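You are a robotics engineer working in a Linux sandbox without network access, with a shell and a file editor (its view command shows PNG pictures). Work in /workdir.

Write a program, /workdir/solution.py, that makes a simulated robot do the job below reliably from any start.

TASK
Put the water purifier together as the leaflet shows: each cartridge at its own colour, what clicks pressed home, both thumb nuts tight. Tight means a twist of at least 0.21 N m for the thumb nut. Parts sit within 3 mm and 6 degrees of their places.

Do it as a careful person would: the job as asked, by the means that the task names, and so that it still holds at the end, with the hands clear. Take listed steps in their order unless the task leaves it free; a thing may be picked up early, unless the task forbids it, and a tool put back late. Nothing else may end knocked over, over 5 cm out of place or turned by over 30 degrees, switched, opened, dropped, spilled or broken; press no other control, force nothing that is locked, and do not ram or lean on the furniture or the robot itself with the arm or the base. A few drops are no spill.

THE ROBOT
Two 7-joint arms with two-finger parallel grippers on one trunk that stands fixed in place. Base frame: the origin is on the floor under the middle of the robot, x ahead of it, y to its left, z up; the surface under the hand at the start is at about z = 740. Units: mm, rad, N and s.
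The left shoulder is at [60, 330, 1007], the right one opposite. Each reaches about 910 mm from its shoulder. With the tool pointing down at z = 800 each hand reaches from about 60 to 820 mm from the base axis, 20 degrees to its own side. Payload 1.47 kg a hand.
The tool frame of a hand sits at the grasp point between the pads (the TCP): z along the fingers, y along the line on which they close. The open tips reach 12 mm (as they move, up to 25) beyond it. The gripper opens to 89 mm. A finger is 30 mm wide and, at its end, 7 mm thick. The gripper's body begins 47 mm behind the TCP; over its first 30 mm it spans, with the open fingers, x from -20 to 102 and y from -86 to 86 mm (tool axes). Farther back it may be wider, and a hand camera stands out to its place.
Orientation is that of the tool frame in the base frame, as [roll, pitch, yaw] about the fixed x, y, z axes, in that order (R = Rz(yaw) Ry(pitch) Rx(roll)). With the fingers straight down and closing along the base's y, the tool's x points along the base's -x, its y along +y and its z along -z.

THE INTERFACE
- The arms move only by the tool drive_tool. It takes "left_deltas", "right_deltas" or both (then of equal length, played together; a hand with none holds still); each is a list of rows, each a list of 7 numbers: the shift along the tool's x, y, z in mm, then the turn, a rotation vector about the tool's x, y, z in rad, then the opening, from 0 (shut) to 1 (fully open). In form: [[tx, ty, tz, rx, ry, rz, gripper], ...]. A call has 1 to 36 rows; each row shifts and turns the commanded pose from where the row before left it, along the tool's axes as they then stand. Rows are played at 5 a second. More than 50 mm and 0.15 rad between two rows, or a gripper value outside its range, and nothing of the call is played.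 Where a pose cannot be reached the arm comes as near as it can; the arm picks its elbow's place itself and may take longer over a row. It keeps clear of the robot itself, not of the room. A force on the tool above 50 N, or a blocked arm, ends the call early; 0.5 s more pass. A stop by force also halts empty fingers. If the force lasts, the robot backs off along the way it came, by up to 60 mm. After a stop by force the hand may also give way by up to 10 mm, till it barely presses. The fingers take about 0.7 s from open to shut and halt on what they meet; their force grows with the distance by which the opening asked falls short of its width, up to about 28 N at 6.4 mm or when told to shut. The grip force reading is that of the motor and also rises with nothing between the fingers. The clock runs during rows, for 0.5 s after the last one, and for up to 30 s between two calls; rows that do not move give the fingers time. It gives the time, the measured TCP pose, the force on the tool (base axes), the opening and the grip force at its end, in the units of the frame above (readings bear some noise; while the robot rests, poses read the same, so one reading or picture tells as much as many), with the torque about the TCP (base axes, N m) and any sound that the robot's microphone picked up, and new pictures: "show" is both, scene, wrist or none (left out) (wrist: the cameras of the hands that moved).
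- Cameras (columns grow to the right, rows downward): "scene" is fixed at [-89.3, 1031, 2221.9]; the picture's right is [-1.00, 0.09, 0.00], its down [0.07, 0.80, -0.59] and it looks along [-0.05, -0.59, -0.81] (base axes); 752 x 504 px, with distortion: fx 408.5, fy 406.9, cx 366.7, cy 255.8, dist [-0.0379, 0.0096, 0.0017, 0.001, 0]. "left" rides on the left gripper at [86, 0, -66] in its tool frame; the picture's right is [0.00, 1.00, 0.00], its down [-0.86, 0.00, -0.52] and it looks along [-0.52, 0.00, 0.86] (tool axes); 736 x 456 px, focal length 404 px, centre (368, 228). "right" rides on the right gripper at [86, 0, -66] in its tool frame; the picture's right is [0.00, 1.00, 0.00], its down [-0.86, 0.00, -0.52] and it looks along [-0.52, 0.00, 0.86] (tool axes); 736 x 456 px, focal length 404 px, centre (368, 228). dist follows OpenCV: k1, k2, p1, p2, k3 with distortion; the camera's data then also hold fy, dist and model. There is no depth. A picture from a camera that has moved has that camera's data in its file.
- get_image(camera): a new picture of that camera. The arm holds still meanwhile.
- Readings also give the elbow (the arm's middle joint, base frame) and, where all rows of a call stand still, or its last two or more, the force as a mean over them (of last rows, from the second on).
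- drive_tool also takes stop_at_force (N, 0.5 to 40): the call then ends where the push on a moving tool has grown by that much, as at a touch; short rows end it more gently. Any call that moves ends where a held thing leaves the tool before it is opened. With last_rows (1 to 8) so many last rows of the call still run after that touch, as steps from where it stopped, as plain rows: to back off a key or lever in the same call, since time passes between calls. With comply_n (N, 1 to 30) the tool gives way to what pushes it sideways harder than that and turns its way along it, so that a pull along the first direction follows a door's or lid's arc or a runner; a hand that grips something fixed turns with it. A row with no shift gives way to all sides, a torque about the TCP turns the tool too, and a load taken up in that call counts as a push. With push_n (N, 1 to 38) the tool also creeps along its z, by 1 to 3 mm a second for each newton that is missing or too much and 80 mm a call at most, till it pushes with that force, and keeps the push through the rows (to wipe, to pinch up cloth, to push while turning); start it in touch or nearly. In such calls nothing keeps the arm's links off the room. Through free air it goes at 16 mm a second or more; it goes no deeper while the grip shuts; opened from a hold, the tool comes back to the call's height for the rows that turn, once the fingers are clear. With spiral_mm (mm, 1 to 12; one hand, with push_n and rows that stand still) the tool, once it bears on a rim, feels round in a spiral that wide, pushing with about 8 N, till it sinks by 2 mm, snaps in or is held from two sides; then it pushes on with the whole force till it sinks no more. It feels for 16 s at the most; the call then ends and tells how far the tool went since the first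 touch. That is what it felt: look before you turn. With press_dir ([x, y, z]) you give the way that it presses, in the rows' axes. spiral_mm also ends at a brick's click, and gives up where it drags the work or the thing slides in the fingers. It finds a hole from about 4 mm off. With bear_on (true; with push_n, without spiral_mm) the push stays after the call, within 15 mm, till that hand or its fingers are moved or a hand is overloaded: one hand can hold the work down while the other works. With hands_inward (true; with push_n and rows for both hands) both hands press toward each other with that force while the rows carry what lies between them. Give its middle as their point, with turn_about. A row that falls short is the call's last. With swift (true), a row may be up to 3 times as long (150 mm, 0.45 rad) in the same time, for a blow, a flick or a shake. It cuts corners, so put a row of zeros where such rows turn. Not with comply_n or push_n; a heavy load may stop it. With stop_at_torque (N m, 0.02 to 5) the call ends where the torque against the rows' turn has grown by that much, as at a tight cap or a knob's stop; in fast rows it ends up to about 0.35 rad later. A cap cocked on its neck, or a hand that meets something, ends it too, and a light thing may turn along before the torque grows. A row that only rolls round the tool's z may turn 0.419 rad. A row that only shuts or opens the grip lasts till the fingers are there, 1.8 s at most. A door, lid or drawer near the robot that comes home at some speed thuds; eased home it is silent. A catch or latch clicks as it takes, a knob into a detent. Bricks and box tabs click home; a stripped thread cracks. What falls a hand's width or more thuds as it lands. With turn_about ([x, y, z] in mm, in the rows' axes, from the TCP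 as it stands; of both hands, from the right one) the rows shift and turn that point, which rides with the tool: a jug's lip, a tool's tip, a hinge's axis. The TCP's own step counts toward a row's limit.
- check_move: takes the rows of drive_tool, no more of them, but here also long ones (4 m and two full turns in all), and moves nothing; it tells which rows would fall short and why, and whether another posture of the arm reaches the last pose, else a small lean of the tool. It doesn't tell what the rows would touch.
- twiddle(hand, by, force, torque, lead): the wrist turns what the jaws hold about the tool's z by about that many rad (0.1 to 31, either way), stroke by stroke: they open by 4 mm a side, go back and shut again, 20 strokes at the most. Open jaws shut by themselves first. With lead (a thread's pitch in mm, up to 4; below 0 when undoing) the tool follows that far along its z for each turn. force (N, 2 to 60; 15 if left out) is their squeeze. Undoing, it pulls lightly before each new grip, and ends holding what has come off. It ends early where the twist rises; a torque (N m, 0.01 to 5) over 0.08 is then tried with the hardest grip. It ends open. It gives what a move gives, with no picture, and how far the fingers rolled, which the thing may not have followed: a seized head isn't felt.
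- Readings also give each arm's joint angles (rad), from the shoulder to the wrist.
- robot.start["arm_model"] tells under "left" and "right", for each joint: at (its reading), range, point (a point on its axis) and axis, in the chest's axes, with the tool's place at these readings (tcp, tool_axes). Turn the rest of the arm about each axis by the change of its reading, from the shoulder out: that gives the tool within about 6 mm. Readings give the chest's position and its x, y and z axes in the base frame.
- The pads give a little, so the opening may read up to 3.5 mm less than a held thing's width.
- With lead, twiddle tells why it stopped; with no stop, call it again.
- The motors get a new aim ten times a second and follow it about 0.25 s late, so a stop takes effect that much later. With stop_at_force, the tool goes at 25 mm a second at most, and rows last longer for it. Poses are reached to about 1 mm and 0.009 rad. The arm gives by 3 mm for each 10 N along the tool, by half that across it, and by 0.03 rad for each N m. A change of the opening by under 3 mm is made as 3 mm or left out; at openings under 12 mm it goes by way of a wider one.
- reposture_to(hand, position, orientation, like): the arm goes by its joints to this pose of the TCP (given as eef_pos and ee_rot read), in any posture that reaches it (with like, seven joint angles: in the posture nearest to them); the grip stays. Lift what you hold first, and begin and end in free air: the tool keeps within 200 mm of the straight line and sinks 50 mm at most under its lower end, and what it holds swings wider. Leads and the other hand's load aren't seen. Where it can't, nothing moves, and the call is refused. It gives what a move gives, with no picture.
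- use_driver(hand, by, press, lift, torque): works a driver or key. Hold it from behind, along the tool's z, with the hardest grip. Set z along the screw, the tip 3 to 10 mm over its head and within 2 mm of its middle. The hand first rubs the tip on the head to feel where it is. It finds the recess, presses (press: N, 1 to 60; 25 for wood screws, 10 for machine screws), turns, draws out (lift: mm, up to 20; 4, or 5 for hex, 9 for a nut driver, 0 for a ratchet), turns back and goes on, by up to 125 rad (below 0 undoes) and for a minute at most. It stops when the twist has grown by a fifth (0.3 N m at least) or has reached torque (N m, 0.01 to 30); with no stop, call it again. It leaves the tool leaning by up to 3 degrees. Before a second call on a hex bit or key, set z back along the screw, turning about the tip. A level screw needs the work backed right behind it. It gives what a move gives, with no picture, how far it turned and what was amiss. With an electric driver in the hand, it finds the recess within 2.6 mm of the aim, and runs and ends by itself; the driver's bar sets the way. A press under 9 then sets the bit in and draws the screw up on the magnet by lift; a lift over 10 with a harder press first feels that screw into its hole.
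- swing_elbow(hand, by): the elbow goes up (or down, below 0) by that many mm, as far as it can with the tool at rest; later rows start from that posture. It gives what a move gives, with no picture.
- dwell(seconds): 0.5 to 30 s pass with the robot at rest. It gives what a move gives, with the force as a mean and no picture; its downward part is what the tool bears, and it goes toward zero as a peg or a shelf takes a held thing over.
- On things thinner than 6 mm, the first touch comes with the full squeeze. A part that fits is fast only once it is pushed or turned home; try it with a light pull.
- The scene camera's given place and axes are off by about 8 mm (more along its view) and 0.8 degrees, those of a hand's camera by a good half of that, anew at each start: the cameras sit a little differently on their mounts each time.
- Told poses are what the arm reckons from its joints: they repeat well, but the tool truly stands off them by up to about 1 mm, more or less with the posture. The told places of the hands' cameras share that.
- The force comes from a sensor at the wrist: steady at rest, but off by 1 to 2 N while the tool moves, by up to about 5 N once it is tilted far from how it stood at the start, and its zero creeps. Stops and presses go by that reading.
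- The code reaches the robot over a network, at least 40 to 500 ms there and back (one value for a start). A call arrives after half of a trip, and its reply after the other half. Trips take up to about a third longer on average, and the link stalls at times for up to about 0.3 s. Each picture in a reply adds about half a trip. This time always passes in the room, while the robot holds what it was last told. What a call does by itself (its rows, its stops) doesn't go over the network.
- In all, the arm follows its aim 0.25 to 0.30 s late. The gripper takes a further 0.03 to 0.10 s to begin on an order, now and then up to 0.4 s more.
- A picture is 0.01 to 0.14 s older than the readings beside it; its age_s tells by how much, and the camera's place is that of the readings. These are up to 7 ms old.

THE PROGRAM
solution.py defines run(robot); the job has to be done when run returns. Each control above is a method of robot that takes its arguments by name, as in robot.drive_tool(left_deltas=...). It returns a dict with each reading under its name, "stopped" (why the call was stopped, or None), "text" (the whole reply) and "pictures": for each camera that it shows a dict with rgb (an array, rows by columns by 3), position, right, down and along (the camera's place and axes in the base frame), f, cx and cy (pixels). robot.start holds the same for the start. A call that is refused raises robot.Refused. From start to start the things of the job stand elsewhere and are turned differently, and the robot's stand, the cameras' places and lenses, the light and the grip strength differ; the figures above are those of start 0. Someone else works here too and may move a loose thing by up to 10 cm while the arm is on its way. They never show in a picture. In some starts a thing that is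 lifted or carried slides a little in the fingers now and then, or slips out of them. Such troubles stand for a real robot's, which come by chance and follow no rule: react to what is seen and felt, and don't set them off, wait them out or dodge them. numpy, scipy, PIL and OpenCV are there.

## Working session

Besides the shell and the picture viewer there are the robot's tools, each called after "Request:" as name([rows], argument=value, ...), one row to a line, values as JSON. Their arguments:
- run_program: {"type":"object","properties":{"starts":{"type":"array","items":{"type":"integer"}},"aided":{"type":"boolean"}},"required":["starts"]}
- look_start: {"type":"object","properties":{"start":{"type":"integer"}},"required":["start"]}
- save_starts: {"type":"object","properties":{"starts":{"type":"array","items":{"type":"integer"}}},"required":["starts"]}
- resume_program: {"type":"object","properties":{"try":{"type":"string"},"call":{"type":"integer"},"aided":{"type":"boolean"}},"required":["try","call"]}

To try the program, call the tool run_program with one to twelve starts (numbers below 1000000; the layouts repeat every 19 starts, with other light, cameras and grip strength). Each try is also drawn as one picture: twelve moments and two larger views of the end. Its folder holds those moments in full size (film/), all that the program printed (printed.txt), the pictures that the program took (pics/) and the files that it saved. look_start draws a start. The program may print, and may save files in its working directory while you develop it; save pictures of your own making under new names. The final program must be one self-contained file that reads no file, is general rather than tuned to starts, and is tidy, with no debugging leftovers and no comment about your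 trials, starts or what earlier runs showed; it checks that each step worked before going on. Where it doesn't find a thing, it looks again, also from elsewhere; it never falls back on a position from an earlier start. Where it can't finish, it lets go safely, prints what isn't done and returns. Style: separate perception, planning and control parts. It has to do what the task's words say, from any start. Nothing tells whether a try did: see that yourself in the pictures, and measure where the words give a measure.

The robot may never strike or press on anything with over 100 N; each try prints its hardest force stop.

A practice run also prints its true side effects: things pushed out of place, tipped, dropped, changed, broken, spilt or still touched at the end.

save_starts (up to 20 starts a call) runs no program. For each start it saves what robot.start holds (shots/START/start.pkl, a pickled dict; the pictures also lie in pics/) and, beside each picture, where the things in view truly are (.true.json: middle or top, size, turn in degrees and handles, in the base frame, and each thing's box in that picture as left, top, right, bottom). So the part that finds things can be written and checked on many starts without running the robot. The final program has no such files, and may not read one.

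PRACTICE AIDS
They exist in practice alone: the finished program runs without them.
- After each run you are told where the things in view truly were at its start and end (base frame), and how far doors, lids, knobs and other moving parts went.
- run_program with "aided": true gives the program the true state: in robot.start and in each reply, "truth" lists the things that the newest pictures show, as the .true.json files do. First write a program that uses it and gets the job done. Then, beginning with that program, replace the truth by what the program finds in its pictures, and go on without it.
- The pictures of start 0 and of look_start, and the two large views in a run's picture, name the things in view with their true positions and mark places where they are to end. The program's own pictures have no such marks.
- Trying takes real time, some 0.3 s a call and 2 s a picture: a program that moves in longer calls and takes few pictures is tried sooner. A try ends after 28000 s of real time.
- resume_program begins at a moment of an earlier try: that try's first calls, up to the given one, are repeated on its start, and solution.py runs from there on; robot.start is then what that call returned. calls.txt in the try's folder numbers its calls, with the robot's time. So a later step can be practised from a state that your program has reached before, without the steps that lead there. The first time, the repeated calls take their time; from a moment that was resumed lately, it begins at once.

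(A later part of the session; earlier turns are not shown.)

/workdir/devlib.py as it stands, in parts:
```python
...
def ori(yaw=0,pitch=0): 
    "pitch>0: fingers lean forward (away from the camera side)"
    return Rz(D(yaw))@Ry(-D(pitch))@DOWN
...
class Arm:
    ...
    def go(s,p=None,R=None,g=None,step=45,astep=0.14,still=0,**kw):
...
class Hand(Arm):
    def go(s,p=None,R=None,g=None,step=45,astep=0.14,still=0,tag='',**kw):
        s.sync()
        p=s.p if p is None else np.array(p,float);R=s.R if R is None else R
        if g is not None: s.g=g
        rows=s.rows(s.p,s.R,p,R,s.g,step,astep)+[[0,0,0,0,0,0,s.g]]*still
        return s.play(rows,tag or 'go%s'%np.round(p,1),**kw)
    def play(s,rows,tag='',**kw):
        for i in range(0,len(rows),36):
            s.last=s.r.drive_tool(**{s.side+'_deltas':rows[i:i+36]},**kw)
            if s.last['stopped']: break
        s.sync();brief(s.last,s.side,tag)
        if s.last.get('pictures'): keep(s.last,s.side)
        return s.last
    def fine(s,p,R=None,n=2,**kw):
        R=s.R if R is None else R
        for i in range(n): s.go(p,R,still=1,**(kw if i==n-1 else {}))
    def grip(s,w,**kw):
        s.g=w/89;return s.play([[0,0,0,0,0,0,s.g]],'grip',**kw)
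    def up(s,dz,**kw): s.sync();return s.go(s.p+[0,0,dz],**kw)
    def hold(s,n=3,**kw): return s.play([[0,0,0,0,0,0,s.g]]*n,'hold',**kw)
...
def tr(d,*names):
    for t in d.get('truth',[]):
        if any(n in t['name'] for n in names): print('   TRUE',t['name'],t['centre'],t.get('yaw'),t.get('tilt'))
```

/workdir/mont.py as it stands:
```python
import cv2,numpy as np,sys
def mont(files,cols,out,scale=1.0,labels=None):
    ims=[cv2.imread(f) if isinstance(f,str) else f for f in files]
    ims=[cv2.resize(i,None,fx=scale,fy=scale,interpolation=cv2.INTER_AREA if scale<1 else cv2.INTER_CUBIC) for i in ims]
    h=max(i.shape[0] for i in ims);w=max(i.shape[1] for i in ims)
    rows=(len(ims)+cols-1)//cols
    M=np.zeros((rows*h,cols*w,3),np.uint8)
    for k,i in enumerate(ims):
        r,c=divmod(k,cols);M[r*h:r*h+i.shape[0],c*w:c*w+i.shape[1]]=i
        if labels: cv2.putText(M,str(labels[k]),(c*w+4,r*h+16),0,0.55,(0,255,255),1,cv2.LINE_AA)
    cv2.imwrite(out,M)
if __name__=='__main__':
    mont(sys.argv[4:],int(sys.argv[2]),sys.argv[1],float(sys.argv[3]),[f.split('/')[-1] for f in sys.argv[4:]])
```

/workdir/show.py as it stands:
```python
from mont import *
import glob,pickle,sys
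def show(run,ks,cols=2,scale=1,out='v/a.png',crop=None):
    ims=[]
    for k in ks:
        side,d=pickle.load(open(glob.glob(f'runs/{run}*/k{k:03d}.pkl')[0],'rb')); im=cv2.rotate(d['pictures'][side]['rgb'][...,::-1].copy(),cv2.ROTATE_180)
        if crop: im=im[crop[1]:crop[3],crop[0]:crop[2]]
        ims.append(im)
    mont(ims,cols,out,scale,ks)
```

```bash
cd /workdir; cat runs/006*/printed.txt
```

```text
go[ 400. -400. 1050.] t 2.7 p [400.3, -400.0, 1050.4] [-3.14, 0.0, -3.141] F [0.0, -0.1, 0.1] T [0.0, 0.0, 0.0] w 88.9 0.0 []
go[600. 335. 950.] t 5.8 p [600.9, 335.1, 950.2] [3.138, 0.0, -1.567] F [0.2, 0.5, 0.1] T [-0.06, 0.01, -0.01] w 88.9 0.0 []
go[695. 335. 900.] t 7.3 p [694.7, 334.0, 899.8] [-3.141, 0.0, -1.571] F [0.4, -0.3, 0.2] T [0.04, 0.07, 0.0] w 88.9 0.1 []
go[695. 335. 900.] t 8.5 p [694.9, 334.9, 900.5] [-3.14, 0.0, -1.575] F [0.0, -0.2, -0.1] T [0.02, 0.0, 0.0] w 71.0 0.1 []
go[695. 335. 828.] t 9.8 p [695.3, 335.5, 828.2] [-3.14, 0.0, -1.573] F [-0.6, 0.0, 0.1] T [-0.02, -0.1, 0.01] w 71.0 0.1 []
grip t 11.7 p [695.0, 335.0, 827.9] [-3.14, 0.0, -1.574] F [-0.1, -0.1, 0.2] T [0.0, -0.02, 0.0] w 46.0 27.6 []
go[695.  335.  927.9] t 13.2 p [695.2, 334.9, 928.2] [-3.14, 0.0, -1.574] F [0.1, 0.0, -1.3] T [0.0, 0.01, 0.0] w 46.0 27.3 []
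go[645. 105. 930.] t 15.4 p [646.6, 103.5, 931.4] [-3.134, -0.004, -1.574] F [2.6, -1.5, 1.0] T [-0.05, -0.12, -0.08] w 45.2 27.1 []
go[645. 105. 866.] t 16.8 p [646.6, 105.9, 866.8] [-3.136, 0.003, -1.576] F [5.7, 0.1, 0.5] T [0.03, -0.31, -0.26] w 45.2 26.1 []
go[645. 105. 866.] t 18.0 p [646.7, 106.3, 867.0] [-3.135, 0.0, -1.569] F [8.2, 0.4, 0.6] T [0.04, -0.43, -0.38] w 45.2 26.5 []
go[645. 105. 866.] t 19.1 p [643.0, 105.2, 864.2] [3.136, 0.005, -1.567] F [5.5, 1.5, -0.9] T [0.03, -0.3, -0.3] w 45.2 27.0 []
go[645. 105. 836.] t 20.6 p [642.6, 103.4, 858.9] [3.131, 0.004, -1.574] F [2.9, 0.3, -2.4] T [-0.12, -0.22, -0.15] w 45.2 26.6 ["stopped in row 4 (left hand): the force on the tool changed by as much as was asked; the commanded pose now lies on the row's line, as far along as the tool got"]
hold t 22.0 p [642.5, 103.9, 859.4] [3.133, -0.007, -1.573] F [5.4, -0.2, -2.7] T [-0.04, -0.3, -0.27] w 45.2 26.8 []
   TRUE sediment cartridge [642.0, 115.0, 836.0] -113.0 53
   TRUE purifier base [589.0, 9.0, 823.0] -84.0 0
hold t 31.6 p [646.1, 124.9, 823.5] [3.079, 0.14, -1.494] F [-0.1, 1.8, 0.4] T [-0.01, 0.06, 0.03] w 45.2 26.0 ['the left tool went since the first touch: [3.4, 21.2, -25.2]', 'stopped in row 5 (left hand): it sank and bears again, or is held from two sides; the commanded pose is now the measured one']
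hold t 32.9 p [646.2, 124.5, 823.7] [3.079, 0.138, -1.494] F [-0.3, 1.1, 0.0] T [-0.02, 0.05, 0.02] w 45.2 25.9 []
   TRUE sediment cartridge [644.0, 139.0, 804.0] -121.0 68
   TRUE purifier base [589.0, 9.0, 823.0] -84.0 0
go[646.2 124.5 826.7] t 34.4 p [646.1, 124.4, 826.6] [3.079, 0.136, -1.494] F [0.0, 0.1, -1.3] T [-0.04, -0.01, -0.01] w 45.2 26.6 []
grip t 35.5 p [646.2, 124.4, 826.7] [3.079, 0.136, -1.494] F [0.1, 0.1, 0.1] T [-0.01, 0.0, 0.0] w 64.4 0.1 []
go[646.2 124.4 886.7] t 36.8 p [646.6, 124.7, 886.7] [3.079, 0.136, -1.494] F [-0.3, -0.1, 0.0] T [0.01, -0.05, 0.0] w 64.4 0.0 []
   TRUE sediment cartridge [640.0, 172.0, 789.0] -110.0 66
   TRUE purifier base [589.0, 9.0, 823.0] -84.0 0
go[620. 200. 950.] t 38.4 p [619.6, 199.9, 949.7] [-3.142, -0.002, -1.571] F [-0.1, 0.0, 0.4] T [0.0, 0.0, 0.01] w 64.4 0.0 []
go[605. 250. 900.] t 39.8 p [604.9, 249.7, 900.8] [-3.141, 0.003, -1.571] F [-0.5, 0.0, 0.0] T [-0.02, -0.08, 0.0] w 64.4 0.1 []
go[605. 250. 900.] t 40.9 p [604.9, 249.6, 900.0] [-3.141, 0.005, -1.571] F [-0.2, 0.0, 0.4] T [-0.02, -0.03, -0.01] w 71.8 0.1 []
go[605. 250. 828.] t 42.1 p [605.5, 252.2, 828.4] [3.14, -0.009, -1.569] F [1.1, 2.0, 0.9] T [-0.23, 0.06, 0.12] w 71.8 0.0 []
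grip t 44.0 p [604.7, 251.9, 828.4] [-3.141, -0.01, -1.563] F [0.3, 2.3, 0.8] T [-0.27, 0.01, 0.05] w 46.0 28.2 []
go[604.7 251.9 978.4] t 45.6 p [605.4, 249.7, 977.6] [3.138, -0.005, -1.571] F [0.6, 0.2, -1.9] T [-0.04, 0.1, 0.0] w 46.0 27.2 []
go[645.  45. 960.] t 47.3 p [645.8, 45.4, 959.8] [3.14, -0.002, -1.569] F [0.0, 0.9, -0.4] T [-0.13, -0.02, 0.0] w 46.0 27.7 []
go[647.  45. 866.] t 48.9 p [646.7, 45.1, 865.7] [-3.14, 0.005, -1.57] F [0.2, 0.1, -1.6] T [-0.04, 0.04, 0.0] w 46.0 28.0 []
go[647.  45. 866.] t 50.0 p [646.5, 44.2, 866.4] [-3.142, -0.004, -1.569] F [0.0, -0.1, -1.4] T [-0.01, 0.01, 0.0] w 46.0 27.7 []
go[647.  45. 866.] t 51.2 p [647.2, 45.2, 866.0] [-3.14, 0.005, -1.571] F [0.2, -0.3, -1.4] T [0.03, 0.03, -0.01] w 46.0 28.2 []
go[647.  45. 836.] t 53.4 p [647.7, 44.4, 855.1] [-3.138, 0.005, -1.574] F [0.0, 0.0, -1.2] T [-0.04, 0.01, 0.01] w 46.0 27.7 ["stopped in row 7 (left hand): the force on the tool changed by as much as was asked; the commanded pose now lies on the row's line, as far along as the tool got"]
hold t 54.8 p [647.8, 44.6, 855.6] [-3.14, -0.003, -1.572] F [-0.2, -0.1, -1.4] T [-0.01, -0.03, 0.0] w 46.0 27.6 []
   TRUE carbon cartridge [648.0, 49.0, 829.0] -91.0 45
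   TRUE purifier base [589.0, 10.0, 823.0] -84.0 0
hold t 68.6 p [651.7, 42.7, 822.8] [3.122, 0.054, -1.526] F [-0.4, -0.3, 2.5] T [0.11, 0.04, 0.01] w 46.0 27.9 ['the left tool went since the first touch: [3.9, -1.8, -32.3]', 'stopped in row 5 (left hand): it sank and bears again, or is held from two sides; the commanded pose is now the measured one']
hold t 70.0 p [652.0, 42.2, 822.9] [3.124, 0.054, -1.527] F [0.5, -0.1, 0.1] T [0.04, -0.02, -0.02] w 46.0 27.7 []
   TRUE carbon cartridge [651.0, 50.0, 802.0] -177.0 90
   TRUE purifier base [589.0, 10.0, 823.0] -84.0 0
grip t 71.2 p [651.8, 42.1, 822.8] [3.124, 0.054, -1.527] F [0.1, 0.0, 0.1] T [-0.01, 0.02, 0.0] w 65.1 0.0 []
go[651.8  42.1 882.8] t 72.3 p [651.3, 42.6, 882.6] [3.124, 0.055, -1.527] F [-0.1, 0.2, -0.1] T [-0.02, 0.0, -0.01] w 65.1 0.1 []
   TRUE carbon cartridge [653.0, 50.0, 802.0] -178.0 90
   TRUE purifier base [589.0, 10.0, 823.0] -84.0 0
```

```bash
cd /workdir; python3 -c "
from show import *
show('006',[1,2,3,4,8,9],3,0.8)"
```

```text
(no output)
```

View /workdir/v/a.png

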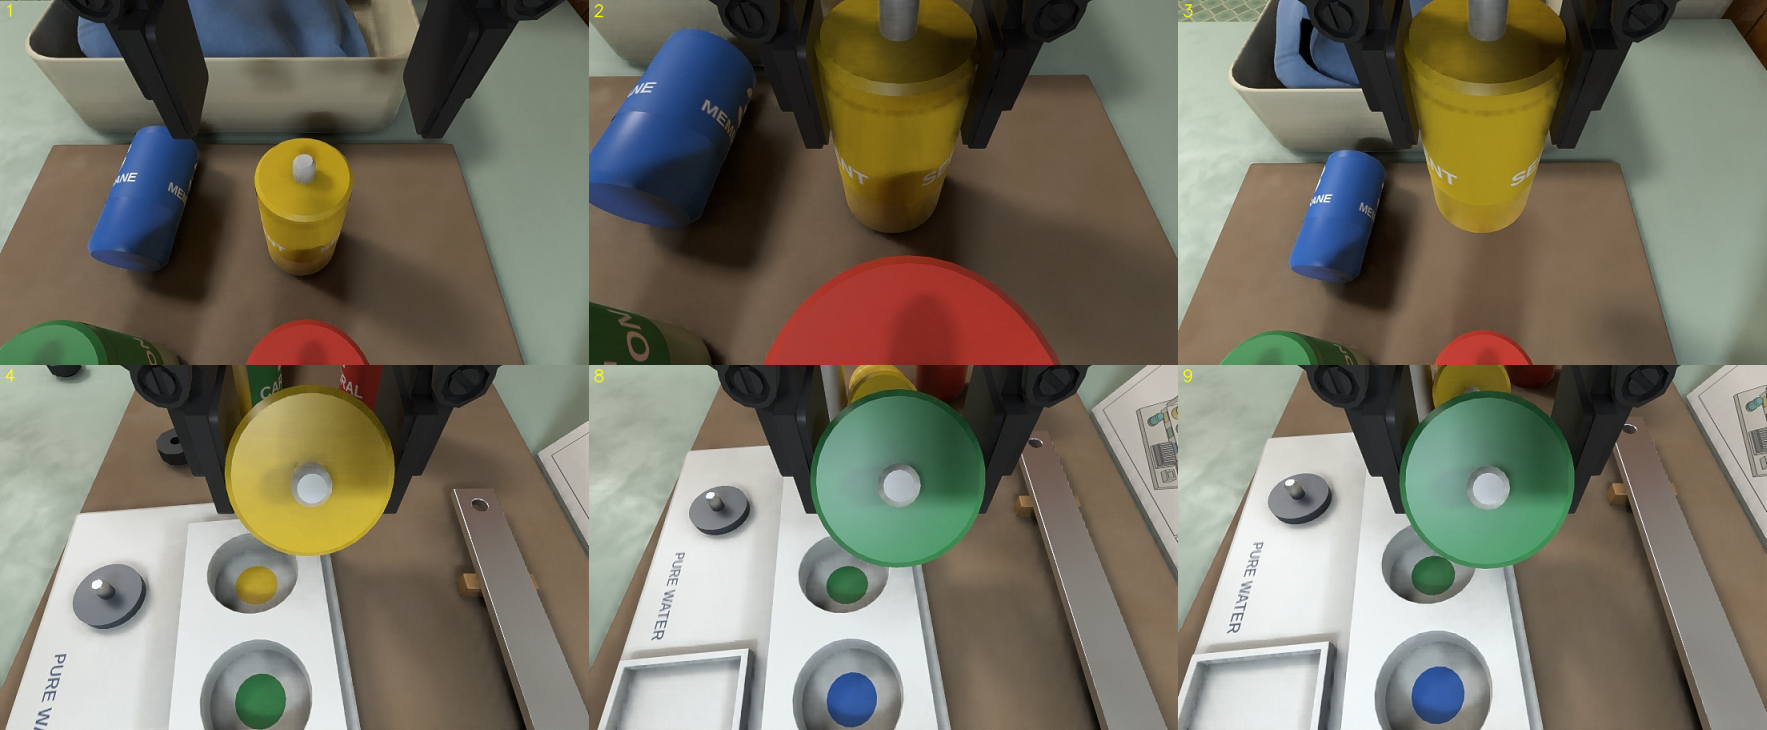

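```bash
cd /workdir; cat > solution.py <<'E'
import sys; sys.path.insert(0,'/workdir')
from devlib import *
def run(robot):
    L=Hand(robot,'left');R=Hand(robot,'right')
    R.go([400,-400,1050])
    o=ori(90,0)
    L.go([600,335,950],o)
    L.go([695,335,900],o,g=.8)
    L.go([695,335,828],o)
    L.grip(0)
    L.up(170)
    L.go([645,105,1000],o)
    L.go([645,105,866],o,still=2)
    L.hold(2);L.hold(2);L.hold(6)
    for d in ([.3,0,0],[.3,0,0],[.3,0,0],[-.3,0,0],[-.3,0,0],[-.3,0,0],[0,.3,0],[0,.3,0],[0,.3,0],[0,-.3,0],[0,-.3,0],[0,-.3,0],[0,1,0],[0,-1,0],[0,0,1],[0,0,-1],[0,0,-10],[0,0,10]):
        L.play([d+[0,0,0,0]]+[[0]*7],str(d))
    L.fine([645,105,866],o,n=1,show='wrist')
    L.go([645,105,836],o,step=3,stop_at_force=6)
    L.hold(3,show='wrist');tr(L.last,'sedi','base')
    L.hold(5,push_n=25,spiral_mm=3)
    L.hold(3,show='wrist');tr(L.last,'sedi','base')
    L.up(3,step=1,stop_at_force=5)
    L.grip(65);L.up(60,show='wrist');tr(L.last,'sedi','base')
    # green, 2 mm off
    L.go([620,200,950],o)
    L.fine([605,250,900],o,g=.8)
    L.go([605,250,828],o)
    L.grip(0)
    L.up(170)
    L.go([645,45,1000],o)
    L.fine([647,45,866],o,n=2,show='wrist')
    L.go([647,45,836],o,step=3,stop_at_force=6)
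    L.hold(3,show='wrist');tr(L.last,'carbon','base')
    L.hold(5,push_n=25,spiral_mm=3)
    L.hold(3,show='wrist');tr(L.last,'carbon','base')
    L.grip(65);L.up(60,show='wrist');tr(L.last,'carbon','base')
E

```

```text
(no output)
```

Request:
run_program(starts=[9], aided=true)

```text
start 9: the program ran to its end; ended at 112 s after 52 calls; force stops 0; side effects: none; picture: runs/007_start9/film.png
truly, at the start (base frame, mm): clamp bar middle [755.0, 15.0, 764.0], turned -90.0 degrees; drip grid middle [493.0, -313.0, 759.0], turned 20.0 degrees; sediment cartridge middle [695.0, 335.0, 799.0], turned -90.0 degrees; carbon cartridge middle [605.0, 250.0, 799.0], turned -90.0 degrees; membrane cartridge middle [593.0, 366.0, 772.0], turned -5.0 degrees; mineral cartridge middle [695.0, 250.0, 799.0], turned -90.0 degrees; link piece middle [766.0, -226.0, 759.0], turned -179.0 degrees; link piece middle [760.0, -401.0, 757.0], turned -17.0 degrees; thumb nut middle [548.0, 220.0, 756.0], turned -162.0 degrees; thumb nut middle [401.0, 355.0, 747.0], turned 27.0 degrees; spout middle [605.0, -300.0, 800.0], turned -90.0 degrees; flow knob middle [760.0, -318.0, 760.0], turned -127.0 degrees; purifier base middle [609.0, 15.0, 823.0], turned -90.0 degrees; brown purifier board middle [655.0, 15.0, 751.0], turned -90.0 degrees
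truly, at the end (base frame, mm): clamp bar middle [755.0, 15.0, 764.0], turned -90.0 degrees; drip grid middle [493.0, -313.0, 759.0], turned 20.0 degrees; sediment cartridge middle [666.0, 348.0, 772.0], turned -167.0 degrees; carbon cartridge middle [589.0, 248.0, 799.0], turned -91.0 degrees; membrane cartridge middle [593.0, 366.0, 772.0], turned -5.0 degrees; mineral cartridge middle [695.0, 250.0, 799.0], turned -90.0 degrees; link piece middle [766.0, -226.0, 759.0], turned -179.0 degrees; link piece middle [760.0, -401.0, 757.0], turned -17.0 degrees; thumb nut middle [548.0, 220.0, 756.0], turned -162.0 degrees; thumb nut middle [401.0, 355.0, 747.0], turned 27.0 degrees; spout middle [605.0, -298.0, 800.0], turned -90.0 degrees; flow knob middle [760.0, -318.0, 760.0], turned -127.0 degrees; purifier base middle [609.0, 15.0, 823.0], turned -90.0 degrees; brown purifier board middle [655.0, 15.0, 751.0], turned -90.0 degrees; purifier leaflet middle [928.0, 15.0, 873.0], turned -90.0 degrees; grey sprouter board middle [680.0, 225.0, 446.0], turned -90.0 degrees
, -1.551] F [0.3, 0.2, -0.7] T [-0.03, 0.05, 0.0] w 65.1 0.1 []
   TRUE sediment cartridge [666.0, 348.0, 772.0] -167.0 90
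   TRUE purifier base [608.0, 15.0, 823.0] -90.0 0
go[620. 200. 950.] t 74.5 p [620.1, 200.1, 950.4] [-3.14, -0.003, -1.574] F [0.1, 0.8, 0.6] T [-0.12, 0.01, 0.01] w 65.1 0.0 []
go[605. 250. 900.] t 75.8 p [605.3, 250.2, 900.1] [-3.14, -0.003, -1.569] F [0.1, 0.3, 0.4] T [-0.06, 0.02, -0.01] w 65.1 0.1 []
go[605. 250. 900.] t 77.0 p [605.4, 249.8, 899.4] [3.136, 0.007, -1.569] F [0.1, 0.3, 0.4] T [-0.04, 0.03, 0.0] w 71.4 0.0 []
go[605. 250. 828.] t 78.3 p [605.2, 249.7, 828.0] [-3.138, -0.003, -1.569] F [0.2, 0.2, 0.2] T [-0.04, 0.02, 0.0] w 71.4 0.1 []
grip t 80.2 p [604.7, 249.6, 827.6] [-3.138, -0.003, -1.569] F [-0.2, 0.1, 0.2] T [-0.03, 0.0, 0.0] w 46.0 27.3 []
go[604.7 249.6 997.6] t 81.8 p [605.2, 249.6, 998.1] [-3.138, -0.005, -1.57] F [0.2, 0.1, 0.3] T [-0.02, 0.03, 0.0] w 0.0 22.2 ['stopped in row 4 (left hand): the held thing left the tool; the commanded pose is now the measured one']
go[ 645.   45. 1000.] t 84.4 p [645.1, 45.9, 1000.1] [-3.14, 0.0, -1.569] F [0.1, 0.3, 0.0] T [-0.05, 0.01, 0.01] w 0.0 22.6 []
go[647.  45. 866.] t 86.8 p [646.6, 44.4, 866.3] [-3.14, -0.002, -1.571] F [0.2, 0.2, 0.2] T [-0.03, 0.03, 0.0] w 0.0 23.0 []
go[647.  45. 866.] t 88.0 p [647.0, 45.5, 866.0] [-3.14, 0.0, -1.569] F [0.2, 0.2, 0.2] T [-0.04, 0.03, 0.0] w 0.0 22.6 []
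go[647.  45. 836.] t 91.0 p [647.0, 45.7, 835.4] [3.135, 0.0, -1.571] F [0.1, 0.3, 0.2] T [-0.05, 0.01, 0.0] w 0.0 22.6 []
hold t 92.4 p [647.1, 45.7, 835.6] [3.136, 0.0, -1.571] F [0.3, 0.3, 0.2] T [-0.05, 0.03, 0.0] w 0.0 22.5 []
   TRUE carbon cartridge [589.0, 248.0, 799.0] -91.0 0
   TRUE purifier base [608.0, 15.0, 823.0] -90.0 0
hold t 105.8 p [646.0, 53.6, 785.2] [3.13, -0.002, -1.562] F [-10.8, -3.5, 11.3] T [-0.01, 0.22, 0.05] w 0.0 22.1 ['the left tool went since the first touch: [-1.3, 8.2, 0.0]']
hold t 107.2 p [646.2, 53.7, 785.2] [3.13, -0.002, -1.562] F [-10.4, -3.6, 11.1] T [-0.01, 0.23, 0.06] w 0.0 21.7 []
   TRUE carbon cartridge [589.0, 248.0, 799.0] -91.0 0
   TRUE purifier base [609.0, 15.0, 823.0] -90.0 0
grip t 110.0 p [648.3, 53.1, 790.4] [3.133, -0.003, -1.562] F [-0.7, 0.1, 6.8] T [0.03, 0.11, 0.01] w 63.6 0.9 []
go[648.3  53.1 850.4] t 111.8 p [648.9, 59.7, 839.5] [3.138, -0.002, -1.551] F [0.4, 0.1, -0.2] T [-0.02, 0.06, 0.0] w 64.7 0.1 []
   TRUE carbon cartridge [589.0, 248.0, 799.0] -91.0 0
   TRUE purifier base [609.0, 15.0, 823.0] -90.0 0
```

```bash
cd /workdir; head -38 runs/007*/printed.txt | tail -32
```

```text
go[ 645.  105. 1000.] t 15.1 p [668.3, 207.7, 998.9] [-3.14, 0.0, -1.572] F [-0.2, -0.3, 0.0] T [0.03, -0.03, 0.0] w 0.0 22.1 ['stopped in row 4 (left hand): the held thing left the tool; the commanded pose is now the measured one']
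go[645. 105. 866.] t 17.1 p [645.0, 105.2, 866.1] [-3.141, 0.0, -1.572] F [0.0, -0.1, 0.2] T [0.0, 0.0, 0.0] w 0.0 21.7 []
hold t 18.2 p [645.1, 105.1, 866.4] [-3.141, -0.002, -1.572] F [-0.1, -0.1, 0.2] T [0.01, 0.0, 0.0] w 0.0 21.2 []
hold t 19.4 p [645.1, 105.1, 866.4] [-3.141, 0.0, -1.572] F [0.0, -0.2, 0.2] T [0.02, 0.0, 0.0] w 0.0 22.1 []
hold t 21.4 p [645.1, 105.1, 866.4] [-3.141, 0.0, -1.572] F [0.1, -0.1, 0.1] T [0.0, 0.02, -0.01] w 0.0 21.8 []
[0.3, 0, 0] t 22.5 p [645.1, 105.1, 866.4] [-3.141, 0.0, -1.572] F [0.1, -0.2, 0.2] T [0.02, 0.01, 0.0] w 0.0 22.0 []
[0.3, 0, 0] t 23.7 p [645.0, 103.7, 866.5] [-3.141, 0.0, -1.572] F [0.0, 0.1, 0.0] T [-0.01, 0.0, 0.0] w 0.0 22.4 []
[0.3, 0, 0] t 24.9 p [645.0, 103.8, 866.5] [-3.141, -0.002, -1.572] F [-0.1, 0.0, -0.2] T [0.0, -0.01, -0.01] w 0.0 21.8 []
[-0.3, 0, 0] t 26.1 p [645.0, 103.8, 866.5] [-3.141, 0.0, -1.572] F [-0.1, 0.0, -0.2] T [0.0, -0.02, 0.0] w 0.0 21.9 []
[-0.3, 0, 0] t 27.2 p [645.0, 103.8, 866.5] [-3.141, 0.0, -1.572] F [-0.1, 0.0, -0.1] T [0.0, -0.02, -0.01] w 0.0 22.2 []
[-0.3, 0, 0] t 28.3 p [645.1, 105.1, 866.3] [-3.141, -0.002, -1.572] F [-0.2, -0.3, 0.0] T [0.03, -0.04, 0.0] w 0.0 21.7 []
[0, 0.3, 0] t 29.6 p [645.1, 105.1, 866.3] [-3.141, 0.0, -1.572] F [-0.3, -0.4, 0.0] T [0.05, -0.04, 0.0] w 0.0 21.4 []
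[0, 0.3, 0] t 30.8 p [644.0, 105.2, 866.3] [-3.141, -0.002, -1.572] F [0.0, -0.3, -0.1] T [0.04, 0.0, -0.01] w 0.0 21.9 []
[0, 0.3, 0] t 31.9 p [644.0, 105.2, 866.3] [-3.141, 0.0, -1.572] F [0.0, -0.3, 0.0] T [0.04, -0.01, 0.0] w 0.0 22.3 []
[0, -0.3, 0] t 33.1 p [644.0, 105.2, 866.3] [-3.141, 0.0, -1.572] F [-0.1, -0.3, -0.1] T [0.04, -0.01, 0.0] w 0.0 21.6 []
[0, -0.3, 0] t 34.2 p [644.0, 105.2, 866.3] [-3.141, 0.0, -1.572] F [0.0, -0.2, 0.0] T [0.02, 0.0, -0.01] w 0.0 21.9 []
[0, -0.3, 0] t 35.4 p [645.1, 105.2, 866.3] [-3.141, 0.0, -1.572] F [0.0, 0.1, 0.0] T [-0.02, 0.0, 0.01] w 0.0 22.4 []
[0, 1, 0] t 36.6 p [643.9, 105.3, 866.3] [-3.141, -0.002, -1.572] F [0.1, 0.4, 0.3] T [-0.07, 0.02, 0.0] w 0.0 21.5 []
[0, -1, 0] t 37.7 p [645.0, 105.1, 866.4] [-3.141, 0.0, -1.572] F [0.1, 0.2, 0.1] T [-0.04, 0.02, 0.0] w 0.0 21.6 []
[0, 0, 1] t 38.9 p [644.9, 105.1, 865.0] [-3.141, 0.0, -1.572] F [0.1, 0.1, 0.3] T [-0.02, 0.02, 0.0] w 0.0 21.4 []
[0, 0, -1] t 40.1 p [645.1, 105.2, 866.2] [-3.14, -0.002, -1.572] F [0.3, 0.3, 0.3] T [-0.05, 0.04, 0.0] w 0.0 21.5 []
[0, 0, -10] t 41.2 p [644.4, 104.9, 875.9] [-3.141, -0.002, -1.572] F [0.3, -0.2, 0.1] T [0.02, 0.05, 0.01] w 0.0 21.7 []
[0, 0, 10] t 42.4 p [645.2, 105.4, 866.4] [-3.141, 0.0, -1.572] F [-0.1, 0.3, 0.0] T [-0.04, -0.01, 0.0] w 0.0 22.2 []
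go[645. 105. 866.] t 43.5 p [645.2, 104.9, 865.7] [-3.141, 0.0, -1.572] F [0.0, 0.0, 0.0] T [0.0, 0.0, 0.0] w 0.0 21.6 []
go[645. 105. 836.] t 46.4 p [645.0, 104.5, 835.7] [-3.141, 0.0, -1.572] F [0.3, -0.1, -0.1] T [0.01, 0.03, 0.01] w 0.0 22.3 []
hold t 47.7 p [644.9, 104.6, 835.7] [-3.141, -0.002, -1.572] F [0.3, 0.0, 0.0] T [-0.01, 0.04, 0.01] w 0.0 22.2 []
   TRUE sediment cartridge [666.0, 348.0, 772.0] -167.0 90
   TRUE purifier base [608.0, 15.0, 823.0] -90.0 0
hold t 66.4 p [644.6, 103.6, 814.6] [3.136, 0.006, -1.541] F [3.5, 0.8, 6.4] T [0.24, 0.29, -0.17] w 0.0 22.3 ['the left tool went since the first touch: [-1.4, -1.2, -0.2]']
hold t 67.8 p [644.6, 103.6, 814.6] [3.137, 0.007, -1.541] F [3.5, 0.9, 6.5] T [0.23, 0.29, -0.17] w 0.0 21.4 []
   TRUE sediment cartridge [666.0, 348.0, 772.0] -167.0 90
   TRUE purifier base [608.0, 15.0, 823.0] -90.0 0
```

```bash
cd /workdir; head -7 runs/007*/printed.txt; ls runs/007*/film; head -8 runs/007*/calls.txt
```

```text
go[ 400. -400. 1050.] t 2.7 p [400.3, -400.0, 1050.4] [-3.14, 0.0, -3.141] F [0.0, -0.1, 0.1] T [0.0, 0.0, 0.0] w 88.9 0.0 []
go[600. 335. 950.] t 5.8 p [600.9, 335.1, 950.2] [3.138, 0.0, -1.567] F [0.2, 0.5, 0.1] T [-0.06, 0.01, -0.01] w 88.9 0.0 []
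go[695. 335. 900.] t 8.0 p [694.6, 334.3, 901.2] [-3.136, 0.002, -1.576] F [0.0, -0.1, 0.0] T [0.01, 0.0, 0.01] w 71.0 0.1 []
go[695. 335. 828.] t 10.0 p [695.1, 334.1, 827.7] [3.142, -0.005, -1.568] F [-0.2, 0.1, 0.1] T [-0.03, -0.02, 0.0] w 71.0 0.1 []
grip t 11.9 p [695.1, 334.1, 827.8] [3.142, -0.005, -1.568] F [-0.3, 0.1, 0.3] T [-0.02, -0.02, 0.0] w 46.0 28.3 []
go[695.1 334.1 997.8] t 13.4 p [694.9, 334.4, 996.7] [3.14, -0.005, -1.568] F [0.1, -0.3, -1.4] T [0.03, 0.02, 0.01] w 46.0 27.7 []
go[ 645.  105. 1000.] t 15.1 p [668.3, 207.7, 998.9] [-3.14, 0.0, -1.572] F [-0.2, -0.3, 0.0] T [0.03, -0.03, 0.0] w 0.0 22.1 ['stopped in row 4 (left hand): the held thing left the tool; the commanded pose is now the measured one']
00_0s.png
01_6s.png
02_17s.png
03_23s.png
04_34s.png
05_40s.png
06_66s.png
07_72s.png
08_84s.png
09_91s.png
10_112s.png
11_112s.png
1 2.7 s drive_tool
2 5.8 s drive_tool
3 8.0 s drive_tool
4 10.0 s drive_tool
5 11.9 s drive_tool
6 13.4 s drive_tool
7 15.1 s drive_tool
8 17.1 s drive_tool
```

View /workdir/runs/007_start9/film.png

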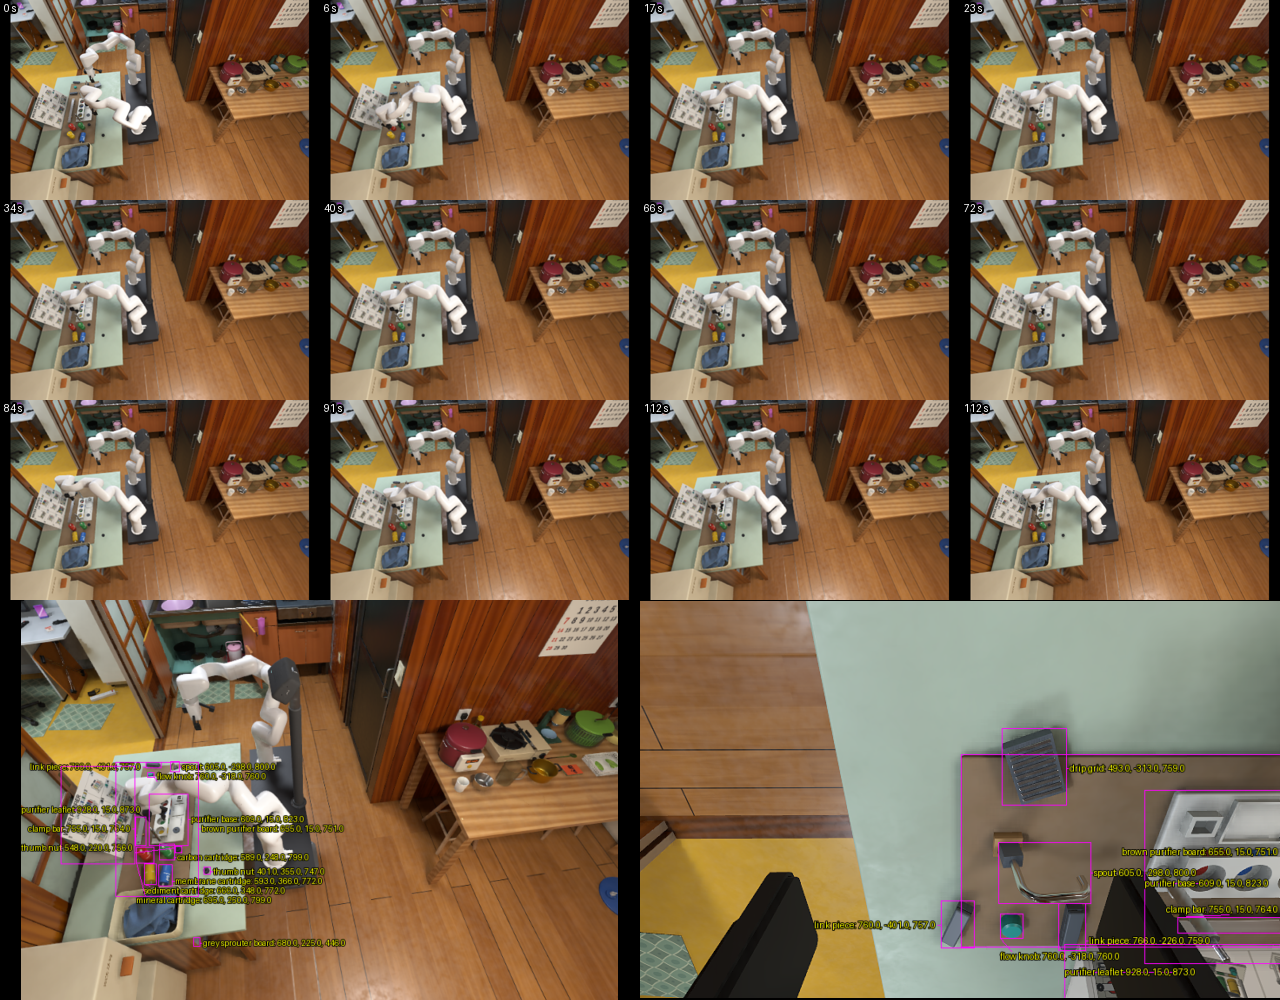

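```bash
cd /workdir; cat > solution.py <<'E'
import sys; sys.path.insert(0,'/workdir')
from devlib import *
import devlib
def run(robot):
    devlib.brief=lambda *a:None
    L=Hand(robot,'left');R=Hand(robot,'right')
    o=ori(90,0)
    L.go([600,300,980],o,show='wrist')
    for k in range(12):
        T=[t for t in L.last['truth'] if 'cartridge' in t['name'] and t['tilt']<3]
        if not T: break
        t=T[k%len(T)];c=np.array(t['centre'])
        step=[45,15,30][k%3]
        L.go([c[0],c[1],920],o,g=.75)
        L.go([c[0],c[1],828],o)
        L.grip(0)
        a=L.up(170,step=step);t0=a['t']
        b=L.hold(5)
        if not b['stopped'] and not a['stopped']:
            b=L.go([c[0],c[1],840],o,step=step)
            L.go([c[0],c[1],820],o,step=5,stop_at_force=4)
        print(k,t['name'],step,'z',L.p[2],'t',t0,a['stopped'],b['stopped'],a['left_gripper_width'],b['left_gripper_width'],a['left_contact_force'])
        L.grip(66);L.go([c[0],c[1],930],o)
        L.go([620,250,1050],o,show='wrist' if a['stopped'] or b['stopped'] else 'none')
E

```

```text
(no output)
```

Request:
run_program(starts=[9,6], aided=true)

```text
start 9: the program ran to its end; ended at 212 s after 121 calls; force stops 0; side effects: none; picture: runs/008_start9/film.png
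truly, at the start (base frame, mm): clamp bar middle [755.0, 15.0, 764.0], turned -90.0 degrees; drip grid middle [493.0, -313.0, 759.0], turned 20.0 degrees; sediment cartridge middle [695.0, 335.0, 799.0], turned -90.0 degrees; carbon cartridge middle [605.0, 250.0, 799.0], turned -90.0 degrees; membrane cartridge middle [593.0, 366.0, 772.0], turned -5.0 degrees; mineral cartridge middle [695.0, 250.0, 799.0], turned -90.0 degrees; link piece middle [766.0, -226.0, 759.0], turned -179.0 degrees; link piece middle [760.0, -401.0, 757.0], turned -17.0 degrees; thumb nut middle [548.0, 220.0, 756.0], turned -162.0 degrees; thumb nut middle [401.0, 355.0, 747.0], turned 27.0 degrees; spout middle [605.0, -300.0, 800.0], turned -90.0 degrees; flow knob middle [760.0, -318.0, 760.0], turned -127.0 degrees; purifier base middle [609.0, 15.0, 823.0], turned -90.0 degrees; brown purifier board middle [655.0, 15.0, 751.0], turned -90.0 degrees
truly, at the end (base frame, mm): clamp bar middle [755.0, 15.0, 764.0], turned -90.0 degrees; drip grid middle [493.0, -313.0, 759.0], turned 20.0 degrees; sediment cartridge middle [697.0, 333.0, 799.0], turned -91.0 degrees; carbon cartridge middle [607.0, 253.0, 799.0], turned -91.0 degrees; membrane cartridge middle [593.0, 366.0, 772.0], turned -5.0 degrees; mineral cartridge middle [695.0, 250.0, 799.0], turned -90.0 degrees; link piece middle [766.0, -226.0, 759.0], turned -179.0 degrees; link piece middle [760.0, -401.0, 757.0], turned -17.0 degrees; thumb nut middle [548.0, 220.0, 756.0], turned -162.0 degrees; thumb nut middle [401.0, 355.0, 747.0], turned 27.0 degrees; spout middle [605.0, -298.0, 800.0], turned -90.0 degrees; flow knob middle [760.0, -318.0, 760.0], turned -127.0 degrees; purifier base middle [609.0, 15.0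, 823.0], turned -90.0 degrees; brown purifier board middle [655.0, 15.0, 751.0], turned -90.0 degrees; blue shorts middle [619.0, 542.0, 777.0], its own corners (two of the hem, then the upper outer ends) [[609.0, 496.0, 745.0], [739.0, 505.0, 745.0], [737.0, 610.0, 750.0], [589.0, 635.0, 746.0]], the middle of its top edge [695.0, 562.0, 745.0], 18% lying open; washing basket middle [640.0, 548.0, 780.0], turned 0.0 degrees
0 sediment cartridge 45 z 827.7 t 9.7 None None 46.0 46.0 [-0.6, 0.4, -1.5]
1 carbon cartridge 15 z 828.8 t 27.2 None None 46.0 46.0 [-0.2, -0.1, -1.5]
2 mineral cartridge 30 z 828.3 t 44.4 None None 46.0 46.0 [0.1, 0.2, -1.3]
3 sediment cartridge 45 z 827.8 t 60.5 None None 46.0 46.0 [0.4, 0.0, -0.8]
4 carbon cartridge 15 z 827.6 t 78.2 None None 46.0 46.0 [0.2, 0.6, -1.4]
5 mineral cartridge 30 z 828.0 t 95.5 None None 46.0 46.0 [0.2, 0.1, -1.5]
6 sediment cartridge 45 z 828.1 t 113.0 None None 46.0 46.0 [0.2, 0.5, -1.4]
7 carbon cartridge 15 z 828.0 t 130.4 None None 46.0 46.0 [0.0, 1.2, -1.5]
8 mineral cartridge 30 z 826.4 t 147.8 None None 46.0 46.0 [-0.1, 0.0, -1.7]
9 sediment cartridge 45 z 827.4 t 166.0 None None 46.0 46.0 [0.3, 0.2, -1.1]
10 carbon cartridge 15 z 828.2 t 183.5 None None 46.0 46.0 [0.0, 0.3, -1.4]
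11 mineral cartridge 30 z 828.4 t 202.6 None None 46.0 46.0 [0.5, -0.1, -1.4]

start 6: the program ran to its end; ended at 192 s after 121 calls; force stops 0; side effects: none; picture: runs/008_start6/film.png
truly, at the start (base frame, mm): clamp bar middle [755.0, 65.0, 764.0], turned -90.0 degrees; drip grid middle [524.0, -266.0, 759.0], turned 117.0 degrees; sediment cartridge middle [695.0, 385.0, 799.0], turned -90.0 degrees; carbon cartridge middle [605.0, 300.0, 799.0], turned -90.0 degrees; membrane cartridge middle [605.0, 385.0, 799.0], turned -90.0 degrees; mineral cartridge middle [694.0, 273.0, 772.0], turned -27.0 degrees; link piece middle [772.0, -308.0, 759.0], turned 146.0 degrees; link piece middle [712.0, -210.0, 759.0], turned -12.0 degrees; thumb nut middle [434.0, 231.0, 747.0], turned -161.0 degrees; thumb nut middle [539.0, 335.0, 756.0], turned 46.0 degrees; spout middle [605.0, -250.0, 800.0], turned -90.0 degrees; flow knob middle [666.0, -316.0, 760.0], turned -95.0 degrees; purifier base middle [609.0, 65.0, 823.0], turned -90.0 degrees; brown purifier board middle [655.0, 65.0, 751.0], turned -90.0 degrees
truly, at the end (base frame, mm): clamp bar middle [755.0, 65.0, 764.0], turned -90.0 degrees; drip grid middle [524.0, -266.0, 759.0], turned 117.0 degrees; sediment cartridge middle [697.0, 383.0, 799.0], turned -90.0 degrees; carbon cartridge middle [608.0, 300.0, 799.0], turned -89.0 degrees; membrane cartridge middle [607.0, 381.0, 799.0], turned -91.0 degrees; mineral cartridge middle [694.0, 273.0, 772.0], turned -27.0 degrees; link piece middle [772.0, -308.0, 759.0], turned 146.0 degrees; link piece middle [712.0, -210.0, 759.0], turned -12.0 degrees; thumb nut middle [434.0, 231.0, 747.0], turned -161.0 degrees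; thumb nut middle [539.0, 335.0, 756.0], turned 46.0 degrees; spout middle [605.0, -249.0, 800.0], turned -90.0 degrees; flow knob middle [666.0, -316.0, 760.0], turned -95.0 degrees; purifier base middle [609.0, 65.0, 823.0], turned -90.0 degrees; brown purifier board middle [655.0, 65.0, 751.0], turned -90.0 degrees; purifier leaflet middle [928.0, 65.0, 873.0], turned -90.0 degrees; blue shorts middle [620.0, 591.0, 777.0], its own corners (two of the hem, then the upper outer ends) [[609.0, 546.0, 745.0], [739.0, 555.0, 745.0], [738.0, 659.0, 750.0], [590.0, 685.0, 746.0]], the middle of its top edge [695.0, 612.0, 745.0], 18% lying open
0 sediment cartridge 45 z 829.9 t 8.9 None None 46.0 46.0 [-0.5, 0.1, -1.0]
1 carbon cartridge 15 z 828.0 t 24.3 None None 46.0 46.0 [0.1, 0.1, -1.7]
2 membrane cartridge 30 z 827.6 t 40.0 None None 46.0 46.0 [0.0, -0.3, -1.5]
3 sediment cartridge 45 z 827.8 t 54.6 None None 46.0 46.0 [-0.2, 0.0, -1.0]
4 carbon cartridge 15 z 828.0 t 70.5 None None 46.0 46.0 [-0.1, -0.4, -1.9]
5 membrane cartridge 30 z 828.1 t 86.2 None None 46.0 46.0 [0.2, -0.2, -1.9]
6 sediment cartridge 45 z 827.4 t 102.3 None None 46.0 46.0 [-0.3, -0.3, -1.8]
7 carbon cartridge 15 z 828.5 t 118.1 None None 46.0 46.0 [0.4, -0.7, -2.1]
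8 membrane cartridge 30 z 828.4 t 133.5 None None 46.0 46.0 [0.8, -0.4, -2.0]
9 sediment cartridge 45 z 827.9 t 150.6 None None 46.0 46.0 [0.2, -0.5, -2.5]
10 carbon cartridge 15 z 828.5 t 167.3 None None 46.0 46.0 [0.4, -0.3, -2.0]
11 membrane cartridge 30 z 828.3 t 183.5 None None 46.0 46.0 [0.0, -0.2, -1.8]
```

```bash
cd /workdir; ls -l --time-style=full-iso solution.py runs/008*/ runs/007*/ | cut -c30-; stat -c '%w %n' runs/008* runs/007* runs/006*; cat > solution.py <<'E'
import sys; sys.path.insert(0,'/workdir')
from devlib import *
def run(robot):
    T0=time.time()
    L=Hand(robot,'left');R=Hand(robot,'right')
    R.go([400,-400,1050])
    o=ori(90,0)
    for (x,y),name,ys,off in (((695,385),'sedi',155,0),((605,300),'carbon',95,2),((605,385),'memb',35,-1)):
        L.go([x-30,y,980],o,g=.75)
        L.go([x,y,900],o)
        L.go([x,y,828],o)
        L.grip(0)
        L.up(170,show='wrist')
        L.go([645,ys,1000],o)
        L.fine([645+off,ys,866],o,n=2,show='wrist')
        L.go([645+off,ys,836],o,step=3,stop_at_force=6)
        L.hold(3,show='wrist');tr(L.last,name,'base')
        L.hold(5,push_n=25,spiral_mm=3)
        L.hold(3,show='wrist');tr(L.last,name,'base')
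        L.up(5,step=1,stop_at_force=5)
        L.grip(60);L.up(90,show='wrist');tr(L.last,name,'base')
        print(time.time()-T0)
E
```

```text
 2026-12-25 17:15:25.174945236 +0000 solution.py



084 1970-01-01 00:00:00.000000000 +0000 calls.txt
096 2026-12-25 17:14:21.762989420 +0000 film
418 1970-01-01 00:00:00.000000000 +0000 film.png
573 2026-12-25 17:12:01.115232891 +0000 k001.pkl
473 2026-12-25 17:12:06.272080809 +0000 k002.pkl
481 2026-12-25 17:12:43.159599473 +0000 k003.pkl
573 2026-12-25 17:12:53.963436181 +0000 k004.pkl
165 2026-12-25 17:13:14.106986567 +0000 k005.pkl
468 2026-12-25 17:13:20.071861305 +0000 k006.pkl
493 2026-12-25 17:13:49.725532645 +0000 k007.pkl
300 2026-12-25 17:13:58.338988432 +0000 k008.pkl
096 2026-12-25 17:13:58.330919030 +0000 pics
285 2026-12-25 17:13:58.338988432 +0000 printed.txt
394 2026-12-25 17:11:08.377030520 +0000 solution.py



607 1970-01-01 00:00:00.000000000 +0000 calls.txt
096 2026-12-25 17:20:42.931005497 +0000 film
982 1970-01-01 00:00:00.000000000 +0000 film.png
576 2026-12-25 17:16:06.606993842 +0000 k001.pkl
096 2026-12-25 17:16:06.597917874 +0000 pics
924 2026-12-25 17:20:18.361447429 +0000 printed.txt
017 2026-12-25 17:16:01.690065933 +0000 solution.py



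613 1970-01-01 00:00:00.000000000 +0000 calls.txt
096 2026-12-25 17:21:11.643006708 +0000 film
136 1970-01-01 00:00:00.000000000 +0000 film.png
574 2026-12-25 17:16:08.796264406 +0000 k001.pkl
096 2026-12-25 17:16:08.783540367 +0000 pics
912 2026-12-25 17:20:44.901343112 +0000 printed.txt
017 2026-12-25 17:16:03.625205397 +0000 solution.py
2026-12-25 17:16:01.682993635 +0000 runs/008_start6
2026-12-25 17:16:03.618993716 +0000 runs/008_start9
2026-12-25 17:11:08.370981263 +0000 runs/007_start9
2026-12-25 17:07:35.170972271 +0000 runs/006_start9
```

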